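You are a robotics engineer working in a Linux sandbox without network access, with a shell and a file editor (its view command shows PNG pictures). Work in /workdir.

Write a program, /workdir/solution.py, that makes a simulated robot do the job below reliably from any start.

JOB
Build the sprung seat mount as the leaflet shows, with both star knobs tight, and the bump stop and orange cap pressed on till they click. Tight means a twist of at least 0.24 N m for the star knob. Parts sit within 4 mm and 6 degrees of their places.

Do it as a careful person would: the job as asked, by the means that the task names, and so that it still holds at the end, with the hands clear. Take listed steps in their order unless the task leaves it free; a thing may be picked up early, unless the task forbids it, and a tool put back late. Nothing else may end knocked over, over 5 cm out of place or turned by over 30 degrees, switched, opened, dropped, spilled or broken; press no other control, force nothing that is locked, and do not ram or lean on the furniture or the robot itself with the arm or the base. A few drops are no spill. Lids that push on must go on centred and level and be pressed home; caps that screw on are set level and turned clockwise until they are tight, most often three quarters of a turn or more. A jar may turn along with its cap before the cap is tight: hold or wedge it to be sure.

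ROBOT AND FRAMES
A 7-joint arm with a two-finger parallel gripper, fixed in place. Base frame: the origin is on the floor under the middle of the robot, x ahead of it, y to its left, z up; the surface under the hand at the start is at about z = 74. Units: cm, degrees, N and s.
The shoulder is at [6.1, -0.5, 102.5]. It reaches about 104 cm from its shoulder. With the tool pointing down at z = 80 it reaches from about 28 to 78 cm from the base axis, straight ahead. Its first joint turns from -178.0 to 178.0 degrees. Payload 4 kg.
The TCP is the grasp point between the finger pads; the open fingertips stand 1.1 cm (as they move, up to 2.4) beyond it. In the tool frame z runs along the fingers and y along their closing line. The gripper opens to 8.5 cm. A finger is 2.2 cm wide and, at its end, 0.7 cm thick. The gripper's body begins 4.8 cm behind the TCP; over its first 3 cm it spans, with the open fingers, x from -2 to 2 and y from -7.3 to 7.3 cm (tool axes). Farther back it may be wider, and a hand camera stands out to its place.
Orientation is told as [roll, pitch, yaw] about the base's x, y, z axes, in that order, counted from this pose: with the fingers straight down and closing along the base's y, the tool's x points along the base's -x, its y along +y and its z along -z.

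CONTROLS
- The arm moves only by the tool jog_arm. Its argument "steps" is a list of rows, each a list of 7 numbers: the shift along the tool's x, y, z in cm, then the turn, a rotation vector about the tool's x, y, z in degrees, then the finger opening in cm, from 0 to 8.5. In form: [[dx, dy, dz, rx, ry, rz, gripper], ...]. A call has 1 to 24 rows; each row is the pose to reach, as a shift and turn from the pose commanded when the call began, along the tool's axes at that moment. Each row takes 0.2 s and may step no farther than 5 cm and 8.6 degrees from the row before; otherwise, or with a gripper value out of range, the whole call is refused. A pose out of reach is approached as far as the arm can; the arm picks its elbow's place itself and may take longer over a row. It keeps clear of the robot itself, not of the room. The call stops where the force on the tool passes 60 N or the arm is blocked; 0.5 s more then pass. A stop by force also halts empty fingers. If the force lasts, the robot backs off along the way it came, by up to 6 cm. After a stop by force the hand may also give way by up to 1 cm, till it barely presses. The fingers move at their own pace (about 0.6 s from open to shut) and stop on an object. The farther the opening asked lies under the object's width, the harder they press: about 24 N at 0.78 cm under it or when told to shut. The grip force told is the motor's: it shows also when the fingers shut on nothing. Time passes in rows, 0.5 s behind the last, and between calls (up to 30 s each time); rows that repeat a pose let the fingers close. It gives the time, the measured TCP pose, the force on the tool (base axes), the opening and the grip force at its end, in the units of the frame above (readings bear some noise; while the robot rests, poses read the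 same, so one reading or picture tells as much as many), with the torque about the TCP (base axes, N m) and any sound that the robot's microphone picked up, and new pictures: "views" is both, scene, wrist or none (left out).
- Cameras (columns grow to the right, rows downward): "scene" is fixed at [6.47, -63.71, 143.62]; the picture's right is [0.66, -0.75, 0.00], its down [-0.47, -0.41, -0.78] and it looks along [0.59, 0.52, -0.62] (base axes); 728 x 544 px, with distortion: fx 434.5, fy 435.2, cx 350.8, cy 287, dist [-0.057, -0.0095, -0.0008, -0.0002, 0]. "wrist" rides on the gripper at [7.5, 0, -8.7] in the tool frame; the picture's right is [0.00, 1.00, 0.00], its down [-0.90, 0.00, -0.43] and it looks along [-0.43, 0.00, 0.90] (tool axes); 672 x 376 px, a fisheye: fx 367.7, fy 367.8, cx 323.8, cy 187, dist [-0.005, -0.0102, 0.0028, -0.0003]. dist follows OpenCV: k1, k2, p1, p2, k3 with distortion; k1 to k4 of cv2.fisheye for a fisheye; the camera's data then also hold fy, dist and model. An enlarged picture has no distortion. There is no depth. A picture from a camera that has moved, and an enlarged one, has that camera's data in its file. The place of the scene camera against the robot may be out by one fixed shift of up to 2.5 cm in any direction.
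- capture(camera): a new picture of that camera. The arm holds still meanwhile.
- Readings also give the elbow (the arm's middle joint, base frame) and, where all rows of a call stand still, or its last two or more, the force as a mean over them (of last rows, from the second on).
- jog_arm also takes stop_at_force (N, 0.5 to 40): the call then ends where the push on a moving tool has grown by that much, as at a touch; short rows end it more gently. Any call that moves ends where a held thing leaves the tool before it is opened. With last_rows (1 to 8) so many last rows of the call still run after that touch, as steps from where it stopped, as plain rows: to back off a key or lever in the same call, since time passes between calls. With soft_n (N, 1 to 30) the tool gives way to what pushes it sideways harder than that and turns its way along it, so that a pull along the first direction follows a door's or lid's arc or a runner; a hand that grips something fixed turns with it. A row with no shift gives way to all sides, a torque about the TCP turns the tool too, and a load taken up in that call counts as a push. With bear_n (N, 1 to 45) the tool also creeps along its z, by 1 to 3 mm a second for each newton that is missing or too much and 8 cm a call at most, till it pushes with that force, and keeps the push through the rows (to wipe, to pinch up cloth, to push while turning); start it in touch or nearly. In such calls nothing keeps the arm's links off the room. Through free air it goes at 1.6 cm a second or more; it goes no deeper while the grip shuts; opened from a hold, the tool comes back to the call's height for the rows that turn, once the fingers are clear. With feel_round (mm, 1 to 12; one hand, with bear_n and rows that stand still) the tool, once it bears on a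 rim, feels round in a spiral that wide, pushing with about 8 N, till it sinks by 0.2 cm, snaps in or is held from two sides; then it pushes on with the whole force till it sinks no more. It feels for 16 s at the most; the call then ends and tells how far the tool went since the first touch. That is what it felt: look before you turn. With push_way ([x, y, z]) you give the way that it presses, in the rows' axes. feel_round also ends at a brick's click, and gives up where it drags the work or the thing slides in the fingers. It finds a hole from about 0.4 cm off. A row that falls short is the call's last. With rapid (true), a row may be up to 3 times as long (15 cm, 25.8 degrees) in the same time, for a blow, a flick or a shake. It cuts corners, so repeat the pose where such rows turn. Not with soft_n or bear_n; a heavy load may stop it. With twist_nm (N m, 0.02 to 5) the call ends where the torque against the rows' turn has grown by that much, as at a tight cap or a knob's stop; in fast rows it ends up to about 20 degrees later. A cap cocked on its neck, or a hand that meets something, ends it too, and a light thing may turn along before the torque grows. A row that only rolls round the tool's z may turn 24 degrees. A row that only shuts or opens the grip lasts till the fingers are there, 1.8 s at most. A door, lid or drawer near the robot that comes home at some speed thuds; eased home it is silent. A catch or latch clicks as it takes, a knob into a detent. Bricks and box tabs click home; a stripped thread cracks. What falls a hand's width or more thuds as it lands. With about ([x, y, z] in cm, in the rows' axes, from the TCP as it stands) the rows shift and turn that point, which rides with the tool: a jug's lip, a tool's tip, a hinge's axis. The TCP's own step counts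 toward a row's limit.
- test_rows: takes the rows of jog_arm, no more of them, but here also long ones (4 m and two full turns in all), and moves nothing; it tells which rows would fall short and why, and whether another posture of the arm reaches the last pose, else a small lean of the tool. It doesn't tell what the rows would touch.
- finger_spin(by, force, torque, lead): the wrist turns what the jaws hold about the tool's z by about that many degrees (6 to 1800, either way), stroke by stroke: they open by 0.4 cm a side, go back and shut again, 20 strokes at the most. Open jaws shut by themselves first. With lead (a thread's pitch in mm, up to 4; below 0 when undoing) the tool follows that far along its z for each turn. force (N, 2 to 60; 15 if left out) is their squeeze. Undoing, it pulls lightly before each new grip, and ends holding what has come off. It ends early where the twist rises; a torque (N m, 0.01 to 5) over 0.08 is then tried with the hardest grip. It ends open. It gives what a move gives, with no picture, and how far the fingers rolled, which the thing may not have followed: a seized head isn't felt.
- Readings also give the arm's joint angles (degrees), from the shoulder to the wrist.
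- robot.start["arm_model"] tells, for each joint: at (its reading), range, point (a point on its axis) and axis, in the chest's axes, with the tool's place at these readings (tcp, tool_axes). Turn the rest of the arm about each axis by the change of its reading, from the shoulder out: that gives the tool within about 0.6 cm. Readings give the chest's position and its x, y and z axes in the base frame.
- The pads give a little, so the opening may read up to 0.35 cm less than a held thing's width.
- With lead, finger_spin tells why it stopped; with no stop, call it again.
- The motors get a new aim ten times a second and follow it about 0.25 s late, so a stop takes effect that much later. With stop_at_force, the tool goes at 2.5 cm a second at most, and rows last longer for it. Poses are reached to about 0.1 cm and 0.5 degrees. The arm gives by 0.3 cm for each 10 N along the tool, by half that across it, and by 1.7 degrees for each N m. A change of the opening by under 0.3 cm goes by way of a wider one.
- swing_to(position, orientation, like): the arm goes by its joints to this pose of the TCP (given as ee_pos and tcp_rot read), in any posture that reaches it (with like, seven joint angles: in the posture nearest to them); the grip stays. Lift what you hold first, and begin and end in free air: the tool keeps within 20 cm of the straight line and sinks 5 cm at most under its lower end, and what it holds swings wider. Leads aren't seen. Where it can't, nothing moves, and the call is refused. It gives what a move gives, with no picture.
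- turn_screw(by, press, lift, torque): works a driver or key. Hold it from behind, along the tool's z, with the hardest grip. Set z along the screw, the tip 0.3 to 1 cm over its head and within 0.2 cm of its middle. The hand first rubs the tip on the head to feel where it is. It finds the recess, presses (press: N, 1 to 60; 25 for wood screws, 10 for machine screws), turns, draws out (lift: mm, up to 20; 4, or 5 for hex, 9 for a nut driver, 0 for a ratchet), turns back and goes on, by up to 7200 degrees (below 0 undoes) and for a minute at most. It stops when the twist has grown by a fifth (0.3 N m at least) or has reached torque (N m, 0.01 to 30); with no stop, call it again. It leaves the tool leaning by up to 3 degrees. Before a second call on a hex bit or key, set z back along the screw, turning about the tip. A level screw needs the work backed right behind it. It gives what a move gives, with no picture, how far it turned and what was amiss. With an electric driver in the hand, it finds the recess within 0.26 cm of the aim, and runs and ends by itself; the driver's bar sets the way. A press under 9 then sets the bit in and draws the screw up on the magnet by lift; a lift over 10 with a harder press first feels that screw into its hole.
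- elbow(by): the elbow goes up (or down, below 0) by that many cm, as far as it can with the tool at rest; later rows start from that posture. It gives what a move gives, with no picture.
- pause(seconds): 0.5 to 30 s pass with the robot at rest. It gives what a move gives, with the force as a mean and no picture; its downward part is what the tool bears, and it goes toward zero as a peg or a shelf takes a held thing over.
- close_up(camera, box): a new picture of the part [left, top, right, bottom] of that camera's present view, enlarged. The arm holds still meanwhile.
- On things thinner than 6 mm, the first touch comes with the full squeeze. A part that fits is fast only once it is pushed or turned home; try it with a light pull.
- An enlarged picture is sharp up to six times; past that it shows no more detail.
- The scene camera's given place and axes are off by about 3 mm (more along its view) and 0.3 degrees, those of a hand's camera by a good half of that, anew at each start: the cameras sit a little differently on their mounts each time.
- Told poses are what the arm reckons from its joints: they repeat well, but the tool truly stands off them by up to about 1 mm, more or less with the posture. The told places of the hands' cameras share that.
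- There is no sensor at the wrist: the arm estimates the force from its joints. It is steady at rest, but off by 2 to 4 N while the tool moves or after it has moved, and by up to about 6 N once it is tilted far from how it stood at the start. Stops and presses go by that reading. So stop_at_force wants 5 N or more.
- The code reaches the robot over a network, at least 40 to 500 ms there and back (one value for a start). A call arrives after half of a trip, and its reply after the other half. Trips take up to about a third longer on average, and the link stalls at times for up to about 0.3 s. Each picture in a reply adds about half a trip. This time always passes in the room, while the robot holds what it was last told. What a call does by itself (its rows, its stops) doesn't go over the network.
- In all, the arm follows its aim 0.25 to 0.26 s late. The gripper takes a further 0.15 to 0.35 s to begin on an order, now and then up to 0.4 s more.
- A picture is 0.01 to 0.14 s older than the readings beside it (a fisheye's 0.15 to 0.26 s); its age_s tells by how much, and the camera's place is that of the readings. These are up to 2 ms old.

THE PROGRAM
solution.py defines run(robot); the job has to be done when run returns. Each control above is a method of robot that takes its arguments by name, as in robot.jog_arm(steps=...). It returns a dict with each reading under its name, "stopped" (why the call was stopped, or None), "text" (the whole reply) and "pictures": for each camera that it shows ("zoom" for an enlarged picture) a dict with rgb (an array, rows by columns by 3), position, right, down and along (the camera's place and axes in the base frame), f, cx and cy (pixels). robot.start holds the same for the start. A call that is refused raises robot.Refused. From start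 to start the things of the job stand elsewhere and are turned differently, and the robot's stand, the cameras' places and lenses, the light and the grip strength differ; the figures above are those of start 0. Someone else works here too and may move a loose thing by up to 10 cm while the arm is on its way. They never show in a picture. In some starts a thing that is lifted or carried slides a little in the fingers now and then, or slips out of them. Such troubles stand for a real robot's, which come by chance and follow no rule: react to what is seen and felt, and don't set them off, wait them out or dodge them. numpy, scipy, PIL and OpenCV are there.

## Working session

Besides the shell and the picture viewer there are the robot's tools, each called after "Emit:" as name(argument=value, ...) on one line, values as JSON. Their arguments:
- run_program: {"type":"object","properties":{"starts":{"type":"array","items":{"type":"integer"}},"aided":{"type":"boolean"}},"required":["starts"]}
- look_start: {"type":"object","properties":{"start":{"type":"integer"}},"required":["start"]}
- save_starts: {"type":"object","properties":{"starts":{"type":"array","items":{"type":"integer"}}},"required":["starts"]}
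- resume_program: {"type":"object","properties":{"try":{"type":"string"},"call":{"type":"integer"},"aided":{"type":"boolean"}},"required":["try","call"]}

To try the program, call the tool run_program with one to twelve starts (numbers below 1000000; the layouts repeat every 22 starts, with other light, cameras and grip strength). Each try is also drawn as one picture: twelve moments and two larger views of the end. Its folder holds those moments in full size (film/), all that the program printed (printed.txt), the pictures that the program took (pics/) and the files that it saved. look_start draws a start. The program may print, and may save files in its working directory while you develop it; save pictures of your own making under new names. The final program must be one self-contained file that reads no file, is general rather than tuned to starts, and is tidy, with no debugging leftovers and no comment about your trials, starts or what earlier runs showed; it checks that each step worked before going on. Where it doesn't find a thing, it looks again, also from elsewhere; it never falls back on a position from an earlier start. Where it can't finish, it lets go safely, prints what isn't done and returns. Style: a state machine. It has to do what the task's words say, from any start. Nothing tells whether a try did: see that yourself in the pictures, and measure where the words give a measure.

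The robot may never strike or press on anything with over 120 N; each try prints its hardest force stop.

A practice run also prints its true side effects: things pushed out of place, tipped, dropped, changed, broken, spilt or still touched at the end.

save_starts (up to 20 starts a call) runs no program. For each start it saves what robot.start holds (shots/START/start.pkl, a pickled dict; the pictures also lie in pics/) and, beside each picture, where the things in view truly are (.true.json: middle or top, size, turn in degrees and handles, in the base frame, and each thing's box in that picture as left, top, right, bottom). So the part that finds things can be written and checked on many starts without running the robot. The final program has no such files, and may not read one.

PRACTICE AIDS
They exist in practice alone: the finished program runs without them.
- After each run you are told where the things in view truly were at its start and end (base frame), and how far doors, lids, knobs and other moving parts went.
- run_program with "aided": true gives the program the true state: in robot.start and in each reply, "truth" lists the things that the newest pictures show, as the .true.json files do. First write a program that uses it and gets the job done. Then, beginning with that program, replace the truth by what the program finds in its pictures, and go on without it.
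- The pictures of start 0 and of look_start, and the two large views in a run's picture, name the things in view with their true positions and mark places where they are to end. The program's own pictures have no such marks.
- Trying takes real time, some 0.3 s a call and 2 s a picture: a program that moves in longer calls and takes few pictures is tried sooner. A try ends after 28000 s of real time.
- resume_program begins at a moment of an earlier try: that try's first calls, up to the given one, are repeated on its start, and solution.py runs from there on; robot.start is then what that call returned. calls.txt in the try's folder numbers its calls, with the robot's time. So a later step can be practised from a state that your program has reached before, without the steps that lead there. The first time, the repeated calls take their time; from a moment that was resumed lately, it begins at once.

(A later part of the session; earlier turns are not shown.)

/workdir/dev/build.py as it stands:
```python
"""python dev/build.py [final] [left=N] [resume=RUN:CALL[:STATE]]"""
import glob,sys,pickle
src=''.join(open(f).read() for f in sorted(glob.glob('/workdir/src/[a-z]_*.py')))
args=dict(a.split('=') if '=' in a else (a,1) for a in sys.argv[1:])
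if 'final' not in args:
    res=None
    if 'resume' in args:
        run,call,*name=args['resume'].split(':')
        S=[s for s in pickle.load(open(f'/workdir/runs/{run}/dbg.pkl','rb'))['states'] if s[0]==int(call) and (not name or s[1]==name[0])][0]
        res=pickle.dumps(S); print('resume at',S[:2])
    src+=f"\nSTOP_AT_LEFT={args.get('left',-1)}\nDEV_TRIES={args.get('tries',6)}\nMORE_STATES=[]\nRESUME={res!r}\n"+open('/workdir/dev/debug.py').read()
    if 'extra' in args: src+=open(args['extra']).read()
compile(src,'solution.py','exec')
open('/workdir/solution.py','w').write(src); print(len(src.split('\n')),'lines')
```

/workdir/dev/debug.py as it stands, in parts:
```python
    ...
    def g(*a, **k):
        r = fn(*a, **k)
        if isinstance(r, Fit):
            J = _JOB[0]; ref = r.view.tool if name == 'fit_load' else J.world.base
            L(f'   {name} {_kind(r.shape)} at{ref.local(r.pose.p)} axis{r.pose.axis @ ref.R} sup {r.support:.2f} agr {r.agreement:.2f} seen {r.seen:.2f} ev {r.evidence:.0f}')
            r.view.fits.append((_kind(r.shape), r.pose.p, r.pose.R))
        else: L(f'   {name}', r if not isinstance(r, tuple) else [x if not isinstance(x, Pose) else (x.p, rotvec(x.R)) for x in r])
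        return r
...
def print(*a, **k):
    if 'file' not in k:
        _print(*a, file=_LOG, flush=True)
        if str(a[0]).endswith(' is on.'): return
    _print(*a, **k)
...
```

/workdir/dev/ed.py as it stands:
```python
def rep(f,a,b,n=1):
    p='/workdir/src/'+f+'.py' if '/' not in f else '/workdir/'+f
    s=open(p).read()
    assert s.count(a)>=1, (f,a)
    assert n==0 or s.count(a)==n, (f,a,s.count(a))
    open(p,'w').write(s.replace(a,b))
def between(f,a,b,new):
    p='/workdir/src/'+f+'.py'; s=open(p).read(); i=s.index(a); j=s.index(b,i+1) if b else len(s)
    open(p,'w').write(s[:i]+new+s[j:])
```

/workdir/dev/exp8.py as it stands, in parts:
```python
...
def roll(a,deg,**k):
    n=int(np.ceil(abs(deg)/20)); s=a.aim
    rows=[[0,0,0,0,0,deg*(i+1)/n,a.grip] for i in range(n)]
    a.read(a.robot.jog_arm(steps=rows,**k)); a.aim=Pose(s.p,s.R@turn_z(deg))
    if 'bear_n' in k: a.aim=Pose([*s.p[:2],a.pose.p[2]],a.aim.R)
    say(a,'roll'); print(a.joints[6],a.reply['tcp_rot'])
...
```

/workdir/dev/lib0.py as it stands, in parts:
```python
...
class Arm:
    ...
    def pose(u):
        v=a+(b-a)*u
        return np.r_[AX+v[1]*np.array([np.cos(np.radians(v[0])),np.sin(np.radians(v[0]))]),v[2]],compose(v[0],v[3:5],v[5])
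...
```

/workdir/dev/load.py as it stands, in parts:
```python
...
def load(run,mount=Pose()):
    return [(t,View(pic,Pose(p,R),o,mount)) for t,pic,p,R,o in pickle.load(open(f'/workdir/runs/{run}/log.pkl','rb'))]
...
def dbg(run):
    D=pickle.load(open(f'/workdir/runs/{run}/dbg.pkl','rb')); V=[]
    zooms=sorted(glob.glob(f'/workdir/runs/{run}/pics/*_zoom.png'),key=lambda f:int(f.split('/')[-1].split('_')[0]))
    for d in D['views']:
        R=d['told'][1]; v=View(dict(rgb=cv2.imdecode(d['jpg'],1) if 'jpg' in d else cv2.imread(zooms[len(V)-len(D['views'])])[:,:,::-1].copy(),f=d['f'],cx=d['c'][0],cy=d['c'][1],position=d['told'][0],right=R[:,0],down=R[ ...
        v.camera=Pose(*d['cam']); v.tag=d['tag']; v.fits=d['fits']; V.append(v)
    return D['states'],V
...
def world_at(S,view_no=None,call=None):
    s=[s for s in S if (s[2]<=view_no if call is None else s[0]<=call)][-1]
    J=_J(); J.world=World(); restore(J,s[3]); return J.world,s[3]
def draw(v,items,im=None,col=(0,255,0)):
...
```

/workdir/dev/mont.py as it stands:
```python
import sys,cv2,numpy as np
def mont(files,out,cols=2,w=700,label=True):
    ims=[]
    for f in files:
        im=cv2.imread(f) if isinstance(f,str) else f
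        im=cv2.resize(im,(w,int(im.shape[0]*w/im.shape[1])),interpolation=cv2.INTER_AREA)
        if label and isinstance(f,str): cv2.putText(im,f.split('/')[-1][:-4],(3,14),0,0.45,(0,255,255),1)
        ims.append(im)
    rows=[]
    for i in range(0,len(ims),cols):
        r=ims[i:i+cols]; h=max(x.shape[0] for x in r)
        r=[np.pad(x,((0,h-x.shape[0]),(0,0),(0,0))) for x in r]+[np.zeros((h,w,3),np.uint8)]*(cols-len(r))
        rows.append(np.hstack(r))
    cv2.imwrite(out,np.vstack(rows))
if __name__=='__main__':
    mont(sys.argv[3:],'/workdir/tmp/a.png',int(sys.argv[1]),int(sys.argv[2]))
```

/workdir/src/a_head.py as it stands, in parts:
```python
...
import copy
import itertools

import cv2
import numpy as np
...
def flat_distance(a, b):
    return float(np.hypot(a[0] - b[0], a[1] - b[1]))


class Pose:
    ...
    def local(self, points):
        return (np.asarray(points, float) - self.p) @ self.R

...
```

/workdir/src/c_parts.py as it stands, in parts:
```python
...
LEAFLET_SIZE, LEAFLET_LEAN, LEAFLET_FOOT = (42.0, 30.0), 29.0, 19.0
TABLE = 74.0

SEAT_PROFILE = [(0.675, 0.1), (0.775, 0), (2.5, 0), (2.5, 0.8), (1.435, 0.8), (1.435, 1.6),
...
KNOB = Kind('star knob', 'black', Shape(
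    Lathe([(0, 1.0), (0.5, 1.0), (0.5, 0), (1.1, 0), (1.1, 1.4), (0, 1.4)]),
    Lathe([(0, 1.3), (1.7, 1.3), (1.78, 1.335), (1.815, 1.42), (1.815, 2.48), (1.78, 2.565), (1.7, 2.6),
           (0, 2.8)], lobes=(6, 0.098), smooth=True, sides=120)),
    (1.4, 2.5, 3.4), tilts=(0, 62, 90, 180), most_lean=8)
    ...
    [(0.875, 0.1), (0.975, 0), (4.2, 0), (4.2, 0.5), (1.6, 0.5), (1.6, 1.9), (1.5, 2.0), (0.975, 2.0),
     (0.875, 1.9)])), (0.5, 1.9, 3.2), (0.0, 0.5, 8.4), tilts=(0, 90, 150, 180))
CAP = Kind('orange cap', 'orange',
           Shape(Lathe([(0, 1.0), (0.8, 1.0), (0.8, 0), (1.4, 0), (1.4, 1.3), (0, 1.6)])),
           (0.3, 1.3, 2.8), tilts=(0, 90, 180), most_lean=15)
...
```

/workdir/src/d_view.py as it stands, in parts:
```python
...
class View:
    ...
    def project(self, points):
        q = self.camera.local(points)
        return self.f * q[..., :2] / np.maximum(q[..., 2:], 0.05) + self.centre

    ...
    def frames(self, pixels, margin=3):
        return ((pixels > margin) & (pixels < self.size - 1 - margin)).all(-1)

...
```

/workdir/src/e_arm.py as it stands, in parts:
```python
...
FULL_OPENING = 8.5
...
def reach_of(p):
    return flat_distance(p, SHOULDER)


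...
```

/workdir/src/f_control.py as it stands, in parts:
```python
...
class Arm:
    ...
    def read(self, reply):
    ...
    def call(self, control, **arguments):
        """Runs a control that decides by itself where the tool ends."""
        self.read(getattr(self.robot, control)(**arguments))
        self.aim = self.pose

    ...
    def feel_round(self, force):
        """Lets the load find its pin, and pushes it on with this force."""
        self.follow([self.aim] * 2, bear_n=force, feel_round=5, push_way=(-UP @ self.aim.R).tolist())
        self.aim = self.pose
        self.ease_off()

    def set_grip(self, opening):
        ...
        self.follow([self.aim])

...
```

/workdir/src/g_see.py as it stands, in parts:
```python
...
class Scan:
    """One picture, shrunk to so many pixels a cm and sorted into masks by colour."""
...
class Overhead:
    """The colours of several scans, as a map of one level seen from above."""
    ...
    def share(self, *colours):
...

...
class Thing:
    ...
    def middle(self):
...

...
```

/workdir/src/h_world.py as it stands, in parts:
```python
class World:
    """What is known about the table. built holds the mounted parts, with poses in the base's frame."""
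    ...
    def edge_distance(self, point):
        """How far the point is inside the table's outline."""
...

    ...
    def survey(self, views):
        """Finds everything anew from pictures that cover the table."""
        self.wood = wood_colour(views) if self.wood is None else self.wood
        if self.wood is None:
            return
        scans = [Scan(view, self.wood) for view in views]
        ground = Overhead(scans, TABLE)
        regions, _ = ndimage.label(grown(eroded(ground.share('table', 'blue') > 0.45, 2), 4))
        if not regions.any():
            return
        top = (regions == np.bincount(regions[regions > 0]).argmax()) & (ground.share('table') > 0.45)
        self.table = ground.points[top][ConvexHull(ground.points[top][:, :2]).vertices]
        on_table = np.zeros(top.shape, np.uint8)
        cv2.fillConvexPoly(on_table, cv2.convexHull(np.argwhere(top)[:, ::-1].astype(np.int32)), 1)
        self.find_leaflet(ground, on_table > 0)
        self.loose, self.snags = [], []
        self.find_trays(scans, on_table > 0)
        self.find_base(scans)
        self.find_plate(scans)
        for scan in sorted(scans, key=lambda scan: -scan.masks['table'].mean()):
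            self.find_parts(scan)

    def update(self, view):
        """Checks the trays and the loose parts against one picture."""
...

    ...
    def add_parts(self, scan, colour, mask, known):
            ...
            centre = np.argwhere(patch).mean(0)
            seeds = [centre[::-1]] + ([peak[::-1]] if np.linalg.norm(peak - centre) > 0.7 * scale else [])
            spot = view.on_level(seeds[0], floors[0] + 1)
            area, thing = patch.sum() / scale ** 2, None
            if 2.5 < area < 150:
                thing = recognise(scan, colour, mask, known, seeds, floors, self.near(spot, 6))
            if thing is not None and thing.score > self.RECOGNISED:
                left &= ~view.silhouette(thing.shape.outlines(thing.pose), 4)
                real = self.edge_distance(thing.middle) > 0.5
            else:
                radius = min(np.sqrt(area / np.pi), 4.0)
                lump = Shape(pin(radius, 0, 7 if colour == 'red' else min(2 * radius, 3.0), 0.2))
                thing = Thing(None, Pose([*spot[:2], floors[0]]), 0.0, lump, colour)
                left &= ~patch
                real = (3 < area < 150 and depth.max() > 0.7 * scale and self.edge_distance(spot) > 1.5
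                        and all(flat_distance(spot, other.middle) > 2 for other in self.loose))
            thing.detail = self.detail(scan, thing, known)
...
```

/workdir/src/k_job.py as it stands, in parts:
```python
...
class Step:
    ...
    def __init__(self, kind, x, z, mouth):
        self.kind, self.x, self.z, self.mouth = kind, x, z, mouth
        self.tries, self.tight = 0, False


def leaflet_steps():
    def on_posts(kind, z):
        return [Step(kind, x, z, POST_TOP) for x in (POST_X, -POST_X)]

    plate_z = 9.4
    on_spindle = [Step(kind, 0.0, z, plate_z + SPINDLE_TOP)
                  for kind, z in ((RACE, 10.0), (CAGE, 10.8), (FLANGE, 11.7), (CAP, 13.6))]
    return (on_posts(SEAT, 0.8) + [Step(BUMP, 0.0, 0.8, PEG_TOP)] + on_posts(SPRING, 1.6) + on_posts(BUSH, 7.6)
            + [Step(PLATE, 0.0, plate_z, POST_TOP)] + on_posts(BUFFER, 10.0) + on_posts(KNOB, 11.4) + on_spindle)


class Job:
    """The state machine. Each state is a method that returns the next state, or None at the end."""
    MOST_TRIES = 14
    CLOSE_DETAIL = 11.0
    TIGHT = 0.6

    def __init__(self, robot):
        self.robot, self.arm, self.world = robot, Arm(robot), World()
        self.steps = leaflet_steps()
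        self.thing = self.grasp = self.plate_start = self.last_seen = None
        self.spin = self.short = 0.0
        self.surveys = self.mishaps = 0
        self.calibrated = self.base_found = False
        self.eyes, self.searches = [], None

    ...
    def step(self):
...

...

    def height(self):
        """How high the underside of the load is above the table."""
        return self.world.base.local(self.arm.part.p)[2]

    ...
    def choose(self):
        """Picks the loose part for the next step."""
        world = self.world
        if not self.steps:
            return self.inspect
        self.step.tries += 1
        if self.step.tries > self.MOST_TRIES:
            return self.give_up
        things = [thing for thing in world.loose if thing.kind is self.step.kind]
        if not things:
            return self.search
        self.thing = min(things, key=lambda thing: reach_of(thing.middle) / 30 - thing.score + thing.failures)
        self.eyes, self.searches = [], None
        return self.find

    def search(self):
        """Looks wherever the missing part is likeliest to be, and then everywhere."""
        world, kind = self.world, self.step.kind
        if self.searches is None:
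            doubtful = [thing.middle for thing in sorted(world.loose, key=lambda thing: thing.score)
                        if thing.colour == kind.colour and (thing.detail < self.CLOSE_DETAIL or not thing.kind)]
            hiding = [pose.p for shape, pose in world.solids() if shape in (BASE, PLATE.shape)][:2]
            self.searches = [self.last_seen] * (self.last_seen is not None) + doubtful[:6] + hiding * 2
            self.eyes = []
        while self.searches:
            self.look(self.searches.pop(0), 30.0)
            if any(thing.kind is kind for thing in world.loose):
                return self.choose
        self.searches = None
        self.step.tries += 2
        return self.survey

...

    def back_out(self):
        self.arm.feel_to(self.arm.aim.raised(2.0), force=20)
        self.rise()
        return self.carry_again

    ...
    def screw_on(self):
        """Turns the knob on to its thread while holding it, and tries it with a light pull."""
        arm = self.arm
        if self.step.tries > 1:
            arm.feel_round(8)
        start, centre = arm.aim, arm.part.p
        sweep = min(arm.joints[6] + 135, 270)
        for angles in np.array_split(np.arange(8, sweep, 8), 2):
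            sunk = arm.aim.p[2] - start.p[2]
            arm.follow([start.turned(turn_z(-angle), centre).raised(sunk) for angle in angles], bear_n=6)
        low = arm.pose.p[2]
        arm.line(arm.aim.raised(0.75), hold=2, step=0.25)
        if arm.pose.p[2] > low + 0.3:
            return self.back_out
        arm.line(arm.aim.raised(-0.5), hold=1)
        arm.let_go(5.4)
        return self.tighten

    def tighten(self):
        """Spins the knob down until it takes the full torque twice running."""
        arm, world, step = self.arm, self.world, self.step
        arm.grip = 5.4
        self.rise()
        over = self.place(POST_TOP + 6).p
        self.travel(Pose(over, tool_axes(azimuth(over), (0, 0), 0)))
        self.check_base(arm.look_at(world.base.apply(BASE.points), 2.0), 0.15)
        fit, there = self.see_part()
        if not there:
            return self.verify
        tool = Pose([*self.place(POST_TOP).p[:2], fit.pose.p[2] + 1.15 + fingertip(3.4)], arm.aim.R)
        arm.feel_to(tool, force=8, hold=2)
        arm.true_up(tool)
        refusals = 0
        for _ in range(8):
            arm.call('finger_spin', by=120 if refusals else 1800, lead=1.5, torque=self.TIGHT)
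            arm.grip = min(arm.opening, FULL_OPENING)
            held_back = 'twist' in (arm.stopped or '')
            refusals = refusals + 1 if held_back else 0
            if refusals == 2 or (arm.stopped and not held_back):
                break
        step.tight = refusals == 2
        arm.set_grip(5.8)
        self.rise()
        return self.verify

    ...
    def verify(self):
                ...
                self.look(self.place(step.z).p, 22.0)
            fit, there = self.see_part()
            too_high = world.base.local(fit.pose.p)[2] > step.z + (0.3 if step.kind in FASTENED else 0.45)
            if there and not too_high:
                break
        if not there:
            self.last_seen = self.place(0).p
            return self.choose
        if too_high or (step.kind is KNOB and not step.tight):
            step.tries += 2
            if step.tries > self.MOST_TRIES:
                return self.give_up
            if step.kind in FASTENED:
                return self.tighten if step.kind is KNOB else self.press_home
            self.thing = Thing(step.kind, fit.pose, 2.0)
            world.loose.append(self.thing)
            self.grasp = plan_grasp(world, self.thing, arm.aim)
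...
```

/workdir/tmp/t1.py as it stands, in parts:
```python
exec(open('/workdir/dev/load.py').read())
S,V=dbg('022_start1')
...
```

View /workdir/tmp/a.png

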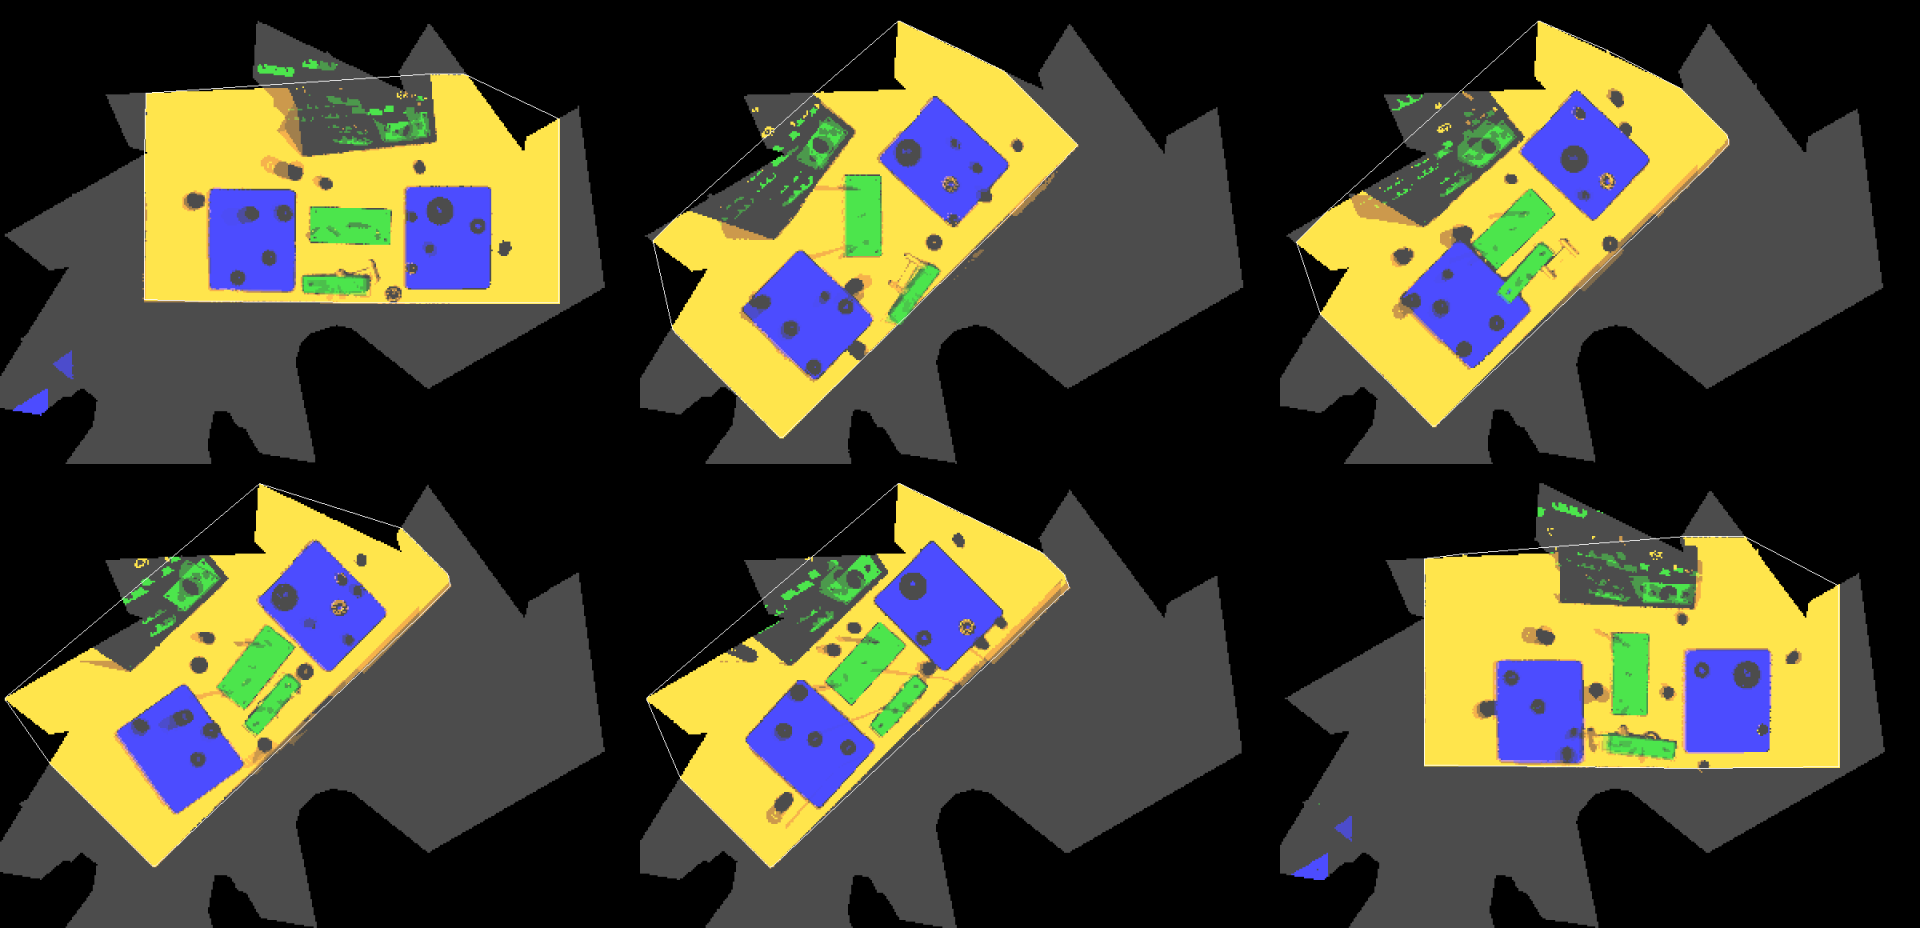

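```bash
cd /workdir; cat > tmp/e1.py <<'EOF'
exec(open('/workdir/dev/ed.py').read())
rep('h_world',"""        if not regions.any():
            return
        top = (regions == np.bincount(regions[regions > 0]).argmax()) & (ground.share('table') > 0.45)
""","""        top = (ground.share('table') > 0.9) & (Overhead(scans, TABLE - TABLE_THICKNESS).share('table') > 0.9)
        top &= (regions > 0) & (regions == np.bincount(regions[regions > 0], minlength=1).argmax())
        if top.sum() < 400:
            return
""")
rep('c_parts',"TABLE = 74.0\n","TABLE, TABLE_THICKNESS = 74.0, 4.5\n")
rep('k_job',"(CAP, 13.6)","(CAP, 13.75)")
rep('k_job',"""        things = [thing for thing in world.loose if thing.kind is self.step.kind]
        if not things:
            return self.search
        self.thing = min(things, key=lambda thing: reach_of(thing.middle) / 30 - thing.score + thing.failures)
""","""        if not self.candidates():
            return self.search
        self.thing = min(self.candidates(),
                         key=lambda thing: reach_of(thing.middle) / 60 - 3 * min(thing.score, 1.5) + thing.failures)
""")
rep('k_job','''        """Picks the loose part for the next step."""
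        world = self.world
''','''        """Picks the loose part for the next step."""
''')
rep('k_job',"if any(thing.kind is kind for thing in world.loose):","if self.candidates():")
rep('k_job','''    def height(self):
''','''    def candidates(self):
        return [thing for thing in self.world.loose if thing.kind is self.step.kind and thing.failures < 4]

    def height(self):
''')
rep('k_job',"self.tries, self.tight = 0, False","self.tries = self.misses = self.stalls = 0")
rep('k_job',"""        if self.step.tries > 1:
            arm.feel_round(8)""","""        if self.step.misses > 1:
            arm.feel_round(8)""")
rep('k_job',"""    def back_out(self):
        self.arm""","""    def back_out(self):
        self.step.misses += 1
        self.arm""")
between('k_job',"        refusals = 0\n","        arm.set_grip(5.8)",'''        step.stalls = 0
        for _ in range(8):
            arm.call('finger_spin', by=120 if step.stalls else 1800, lead=1.5, torque=self.FULL_TWIST)
            arm.grip = min(arm.opening, FULL_OPENING)
            slipped_at = re.search(r'about ([\\d.]+) N m', arm.stopped or '')
            stalled = 'torque asked' in (arm.stopped or '') or (slipped_at and float(slipped_at[1]) > self.TIGHT)
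            step.stalls = step.stalls + 1 if stalled else 0
            if step.stalls == 2 or (arm.stopped and not stalled):
                break
''')
rep('k_job',"    TIGHT = 0.6\n","    TIGHT, FULL_TWIST = 0.35, 0.6\n")
rep('k_job',"(step.kind is KNOB and not step.tight)","(step.kind is KNOB and step.stalls < 2)")
rep('k_job',"Spins the knob down until it takes the full torque twice running.","Spins the knob down until it stalls twice running, at well over the twist that is asked for.")
rep('a_head',"import itertools\n","import itertools\nimport re\n")
EOF
python tmp/e1.py; cat > tmp/t2.py <<'EOF'
exec(open('/workdir/dev/load.py').read())
ims=[]
for run in ['023_start%d'%s for s in (0,1,2,3,7,15)]:
    S,V=dbg(run); n=[s for s in S if s[1]=='calibrate'][0][2]; w0,s=world_at(S,n)
    w=World(); w.survey(V[:n])
    scans=[Scan(v,w.wood) for v in V[:n]]; g=Overhead(scans,TABLE)
    im=np.dstack([g.share('blue')+.3*(g.looks>0),g.share('green','table')*.6+.3*(g.looks>0),g.share('table')+.3*(g.looks>0)]); im=(np.clip(im,0,1)*255).astype(np.uint8)
    im=cv2.resize(im,None,fx=2,fy=2,interpolation=0)
    P=((w.table[:,:2]-g.CORNER)/g.CELL*2+1)[:,::-1].astype(np.int32); cv2.polylines(im,[P],True,(0,0,255),1)
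    ims.append(im[::-1,::-1].copy())
    d=lambda w:sorted((t.kind.name if t.kind else '?'+t.colour,round(t.middle[0]),round(t.middle[1]),round(t.score,2),round(w.edge_distance(t.middle))) for t in w.loose if t.score<1.3)
    print(run,len(w0.loose),d(w0),'\n  ->',len(w.loose),d(w), w0.leaflet.p, w.leaflet.p)
mont(ims,'/workdir/tmp/a.png',3,640)
EOF
python tmp/t2.py
```

```text
023_start0 16 [('bump stop', 62, 3, 1.23, 32)] 
  -> 16 [('bump stop', 62, 3, 1.23, 32)] [ 73.014 -10.761  74.   ] [ 73.014 -10.761  74.   ]
023_start1 15 [('star knob', 58, -4, 1.24, 9), ('star knob', 74, 5, 1.11, 26)] 
  -> 15 [('star knob', 58, -4, 1.24, 7), ('star knob', 74, 5, 1.11, 24)] [61.461 50.03  74.   ] [61.461 50.03  74.   ]
023_start2 16 [('guide bush', 21, 23, 1.18, 2), ('star knob', 88, -1, 1.13, 13)] 
  -> 15 [('star knob', 88, -1, 1.13, 13)] [62.613 44.36  74.   ] [62.613 44.36  74.   ]
023_start3 16 [('star knob', 69, 7, 1.17, 21)] 
  -> 16 [('star knob', 69, 7, 1.17, 18)] [69.142 48.827 74.   ] [69.172 48.795 74.   ]
023_start7 17 [('?black', 56, 15, 0.0, 12), ('?pale', 49, 6, 0.0, 2), ('bump stop', 62, 44, 1.28, 27), ('star knob', 63, -3, 1.25, 5)] 
  -> 16 [('?black', 56, 15, 0.0, 9), ('bump stop', 62, 44, 1.28, 27), ('star knob', 63, -3, 1.26, 1)] [71.232 42.232 74.   ] [71.202 42.263 74.   ]
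023_start15 16 [] 
  -> 16 [] [75.503 -3.869 74.   ] [75.502 -3.913 74.   ]
```

View /workdir/tmp/a.png

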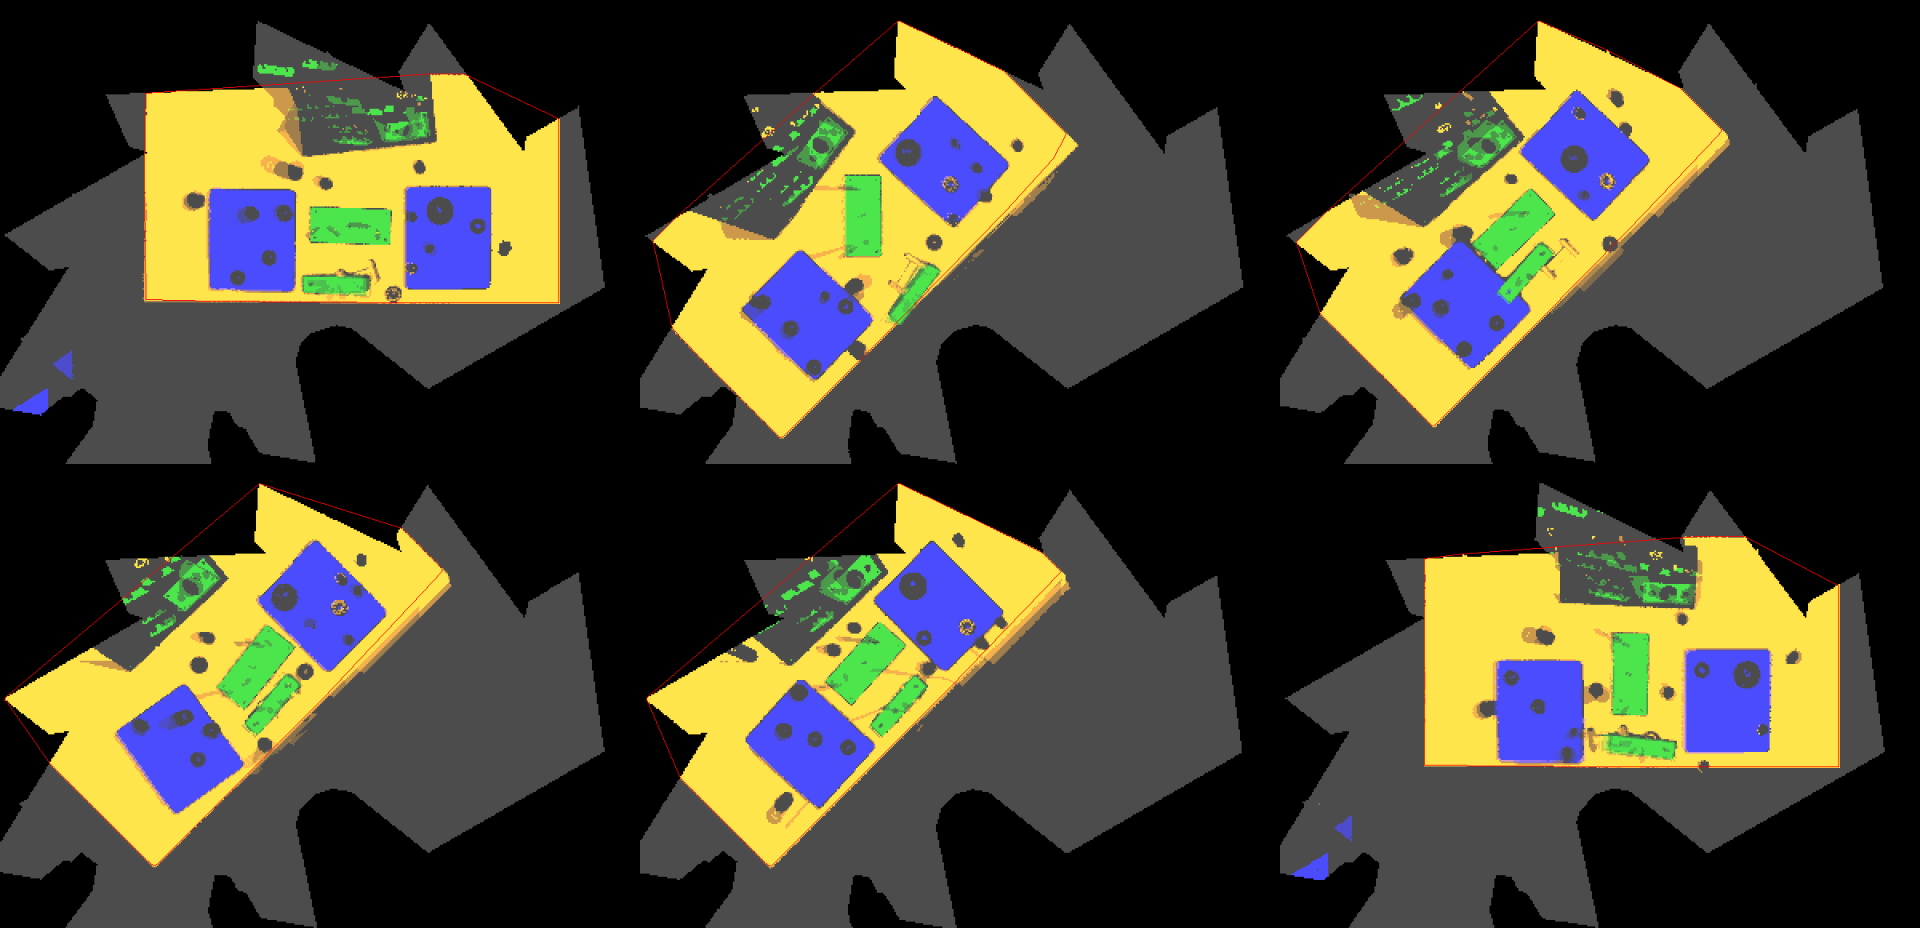

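```bash
cd /workdir; sed -i 's/TABLE, TABLE_THICKNESS = 74.0, 4.5/TABLE, TABLE_THICKNESS = 74.0, 4.0/' src/c_parts.py; cat > tmp/t2.py <<'EOF'
exec(open('/workdir/dev/load.py').read())
ims=[]
for run,xy in (('023_start2',(43.5,1.4)),('023_start7',(62.9,-2.7)),('023_start15',(25.8,-27.8)),('023_start3',(50,0))):
    S,V=dbg(run); n=[s for s in S if s[1]=='calibrate'][0][2]; w0,s=world_at(S,n)
    w=World(); w.survey(V[:n])
    print(run,sorted(t.kind.name[:9] if t.kind else '?' for t in w.loose), w.edge_distance(np.r_[xy,74]))
    pt=np.r_[xy,74.5]
    c=[i for i,v in enumerate(V) if 'find' in v.tag and v.frames(v.project(pt),150) and v.camera.local(pt)[2]<32 and v.camera.local(pt)[2]>0][:2]
    for i in c:
        v=V[i]; w1,_=world_at(S,i); w1.table=w.table; w1.loose=[t for t in w1.loose if flat_distance(t.middle,pt)>12]; w1.update(v)
        print(i,[(t.kind.name if t.kind else '?'+t.colour,np.round(t.middle,1),round(t.score,2),round(w.edge_distance(t.middle),1)) for t in w1.loose if flat_distance(t.middle,pt)<12])
        im=draw(v,[(t.shape,t.pose) for t in w1.loose])
        for a,b in zip(w.table,np.roll(w.table,-1,0)):
            for p in np.linspace(a,b,200):
                u=v.project(p)
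                if v.camera.local(p)[2]>1 and v.frames(u): cv2.circle(im,(int(u[0]),int(u[1])),2,(0,0,255),-1)
        ims.append(im)
mont(ims,'/workdir/tmp/a.png',4,450)
EOF
python tmp/t2.py
```

```text
023_start2 ['bearing r', 'bridge pl', 'bump stop', 'coil spri', 'coil spri', 'guide bus', 'guide bus', 'orange ca', 'rebound b', 'rebound b', 'seat flan', 'spring se', 'spring se', 'star knob', 'star knob'] 1.1038716765745002
108 [('bearing race', array([43.5,  1.5, 74.3]), 1.55, 1.1)]
109 [('bearing race', array([43.5,  1.5, 74.4]), 1.62, 1.1)]
023_start7 ['?', 'bearing r', 'bridge pl', 'bump stop', 'coil spri', 'coil spri', 'guide bus', 'guide bus', 'orange ca', 'rebound b', 'rebound b', 'rebound b', 'seat flan', 'spring se', 'spring se', 'star knob'] 1.7258502448903907
67 [('orange cap', array([69.7, -8.3, 74.8]), 1.64, 2.5), ('ball cage', array([68.2,  2.2, 74.8]), 1.61, 8.9), ('star knob', array([62.9, -2.7, 75.3]), 1.5, 1.7)]
82 [('orange cap', array([69.6, -8.2, 74.8]), 1.68, 2.5), ('ball cage', array([68.2,  2.2, 74.8]), 1.51, 8.9), ('star knob', array([62.8, -2.6, 75.2]), 1.53, 1.7)]
023_start15 ['ball cage', 'bearing r', 'bridge pl', 'bump stop', 'coil spri', 'coil spri', 'guide bus', 'guide bus', 'orange ca', 'rebound b', 'rebound b', 'seat flan', 'spring se', 'spring se', 'star knob', 'star knob'] 0.7999992370605469
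65 [('rebound buffer', array([ 25.8, -27.8,  74.7]), 1.5, 0.8)]
66 [('rebound buffer', array([ 25.8, -27.9,  74.8]), 1.83, 0.8), ('seat flange', array([ 30.9, -28.1,  78.6]), 1.52, 5.9)]
023_start3 ['ball cage', 'bearing r', 'bridge pl', 'bump stop', 'coil spri', 'coil spri', 'guide bus', 'guide bus', 'orange ca', 'rebound b', 'rebound b', 'seat flan', 'spring se', 'spring se', 'star knob', 'star knob'] -0.09703522027524984
104 [('bearing race', array([54.7,  9.4, 74.3]), 1.74, 10.0)]
120 []
```

View /workdir/tmp/a.png

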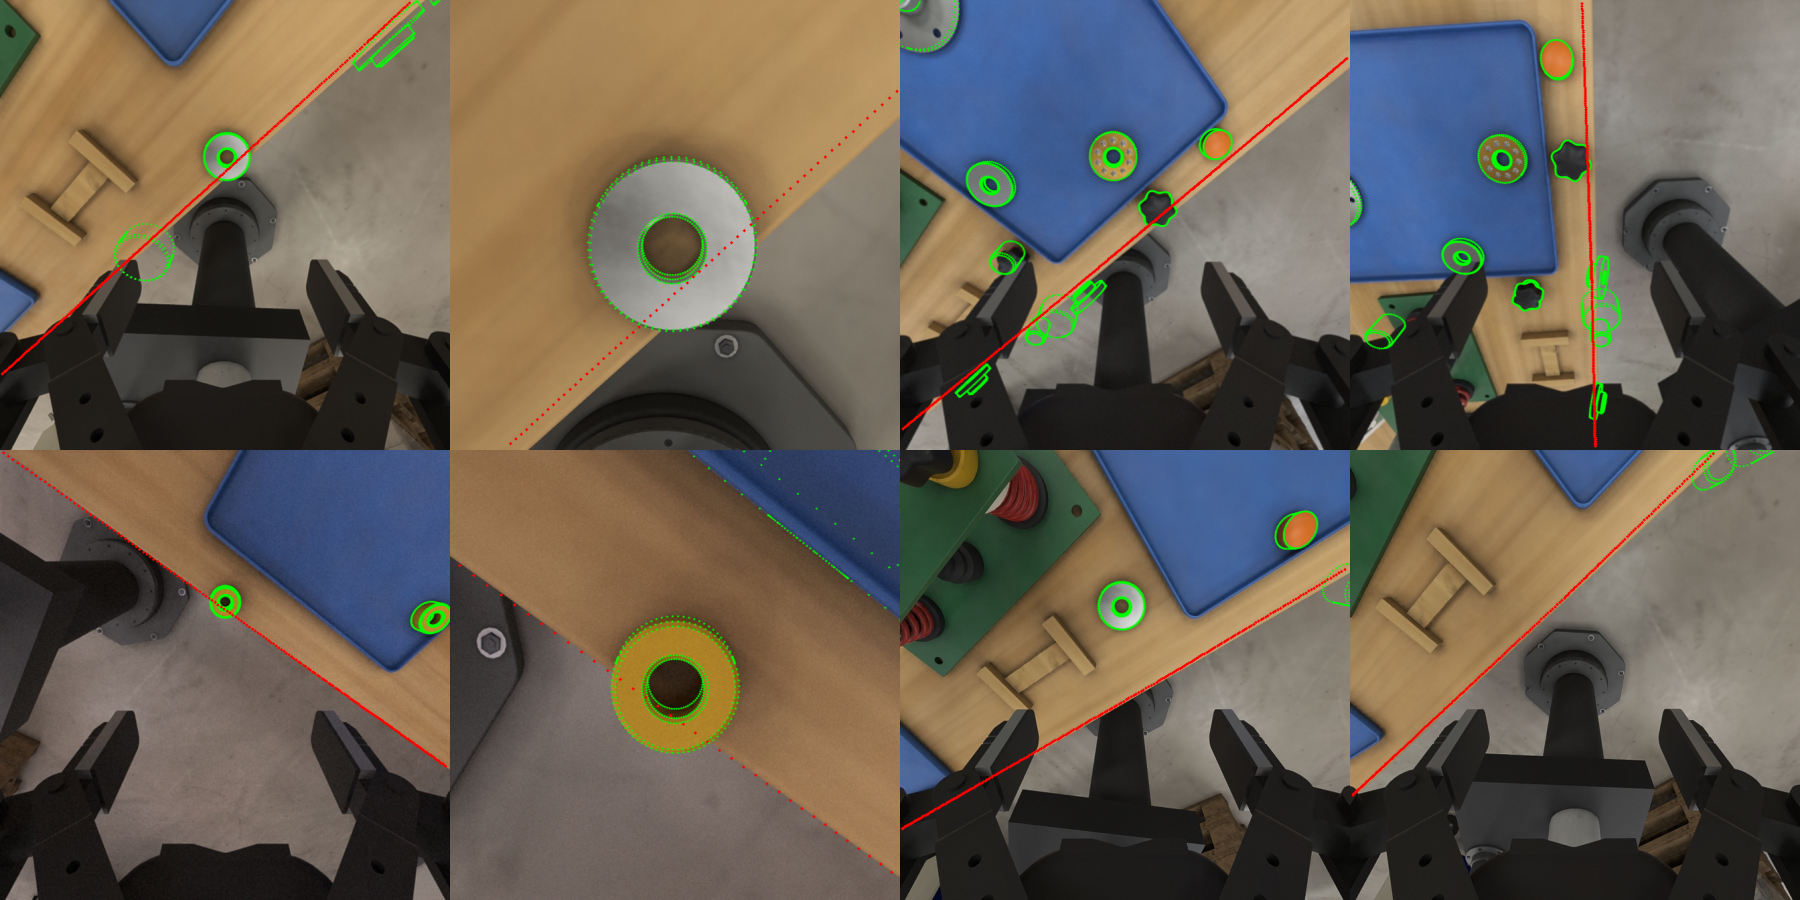

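```bash
cd /workdir; cat > tmp/e1.py <<'EOF'
exec(open('/workdir/dev/ed.py').read())
rep('h_world',"real = self.edge_distance(thing.middle) > 0.5","real = self.edge_distance(thing.middle) > (-1.0 if thing.pose.tilt < 15 else 1.0)")
rep('c_parts',"tilts=(0, 90, 150, 180))","tilts=(0, 150, 180))")
rep('k_job',"""        self.thing = min(self.candidates(),
                         key=lambda thing: reach_of(thing.middle) / 60 - 3 * min(thing.score, 1.5) + thing.failures)
""","""        self.thing = min(self.candidates(), key=lambda thing: (
            thing.failures + reach_of(thing.middle) / 60 + min(thing.pose.tilt, 90) / 90 - 3 * min(thing.score, 1.5)))
""")
EOF
python tmp/e1.py; python dev/build.py tries=9
```

```text
2361 lines
```

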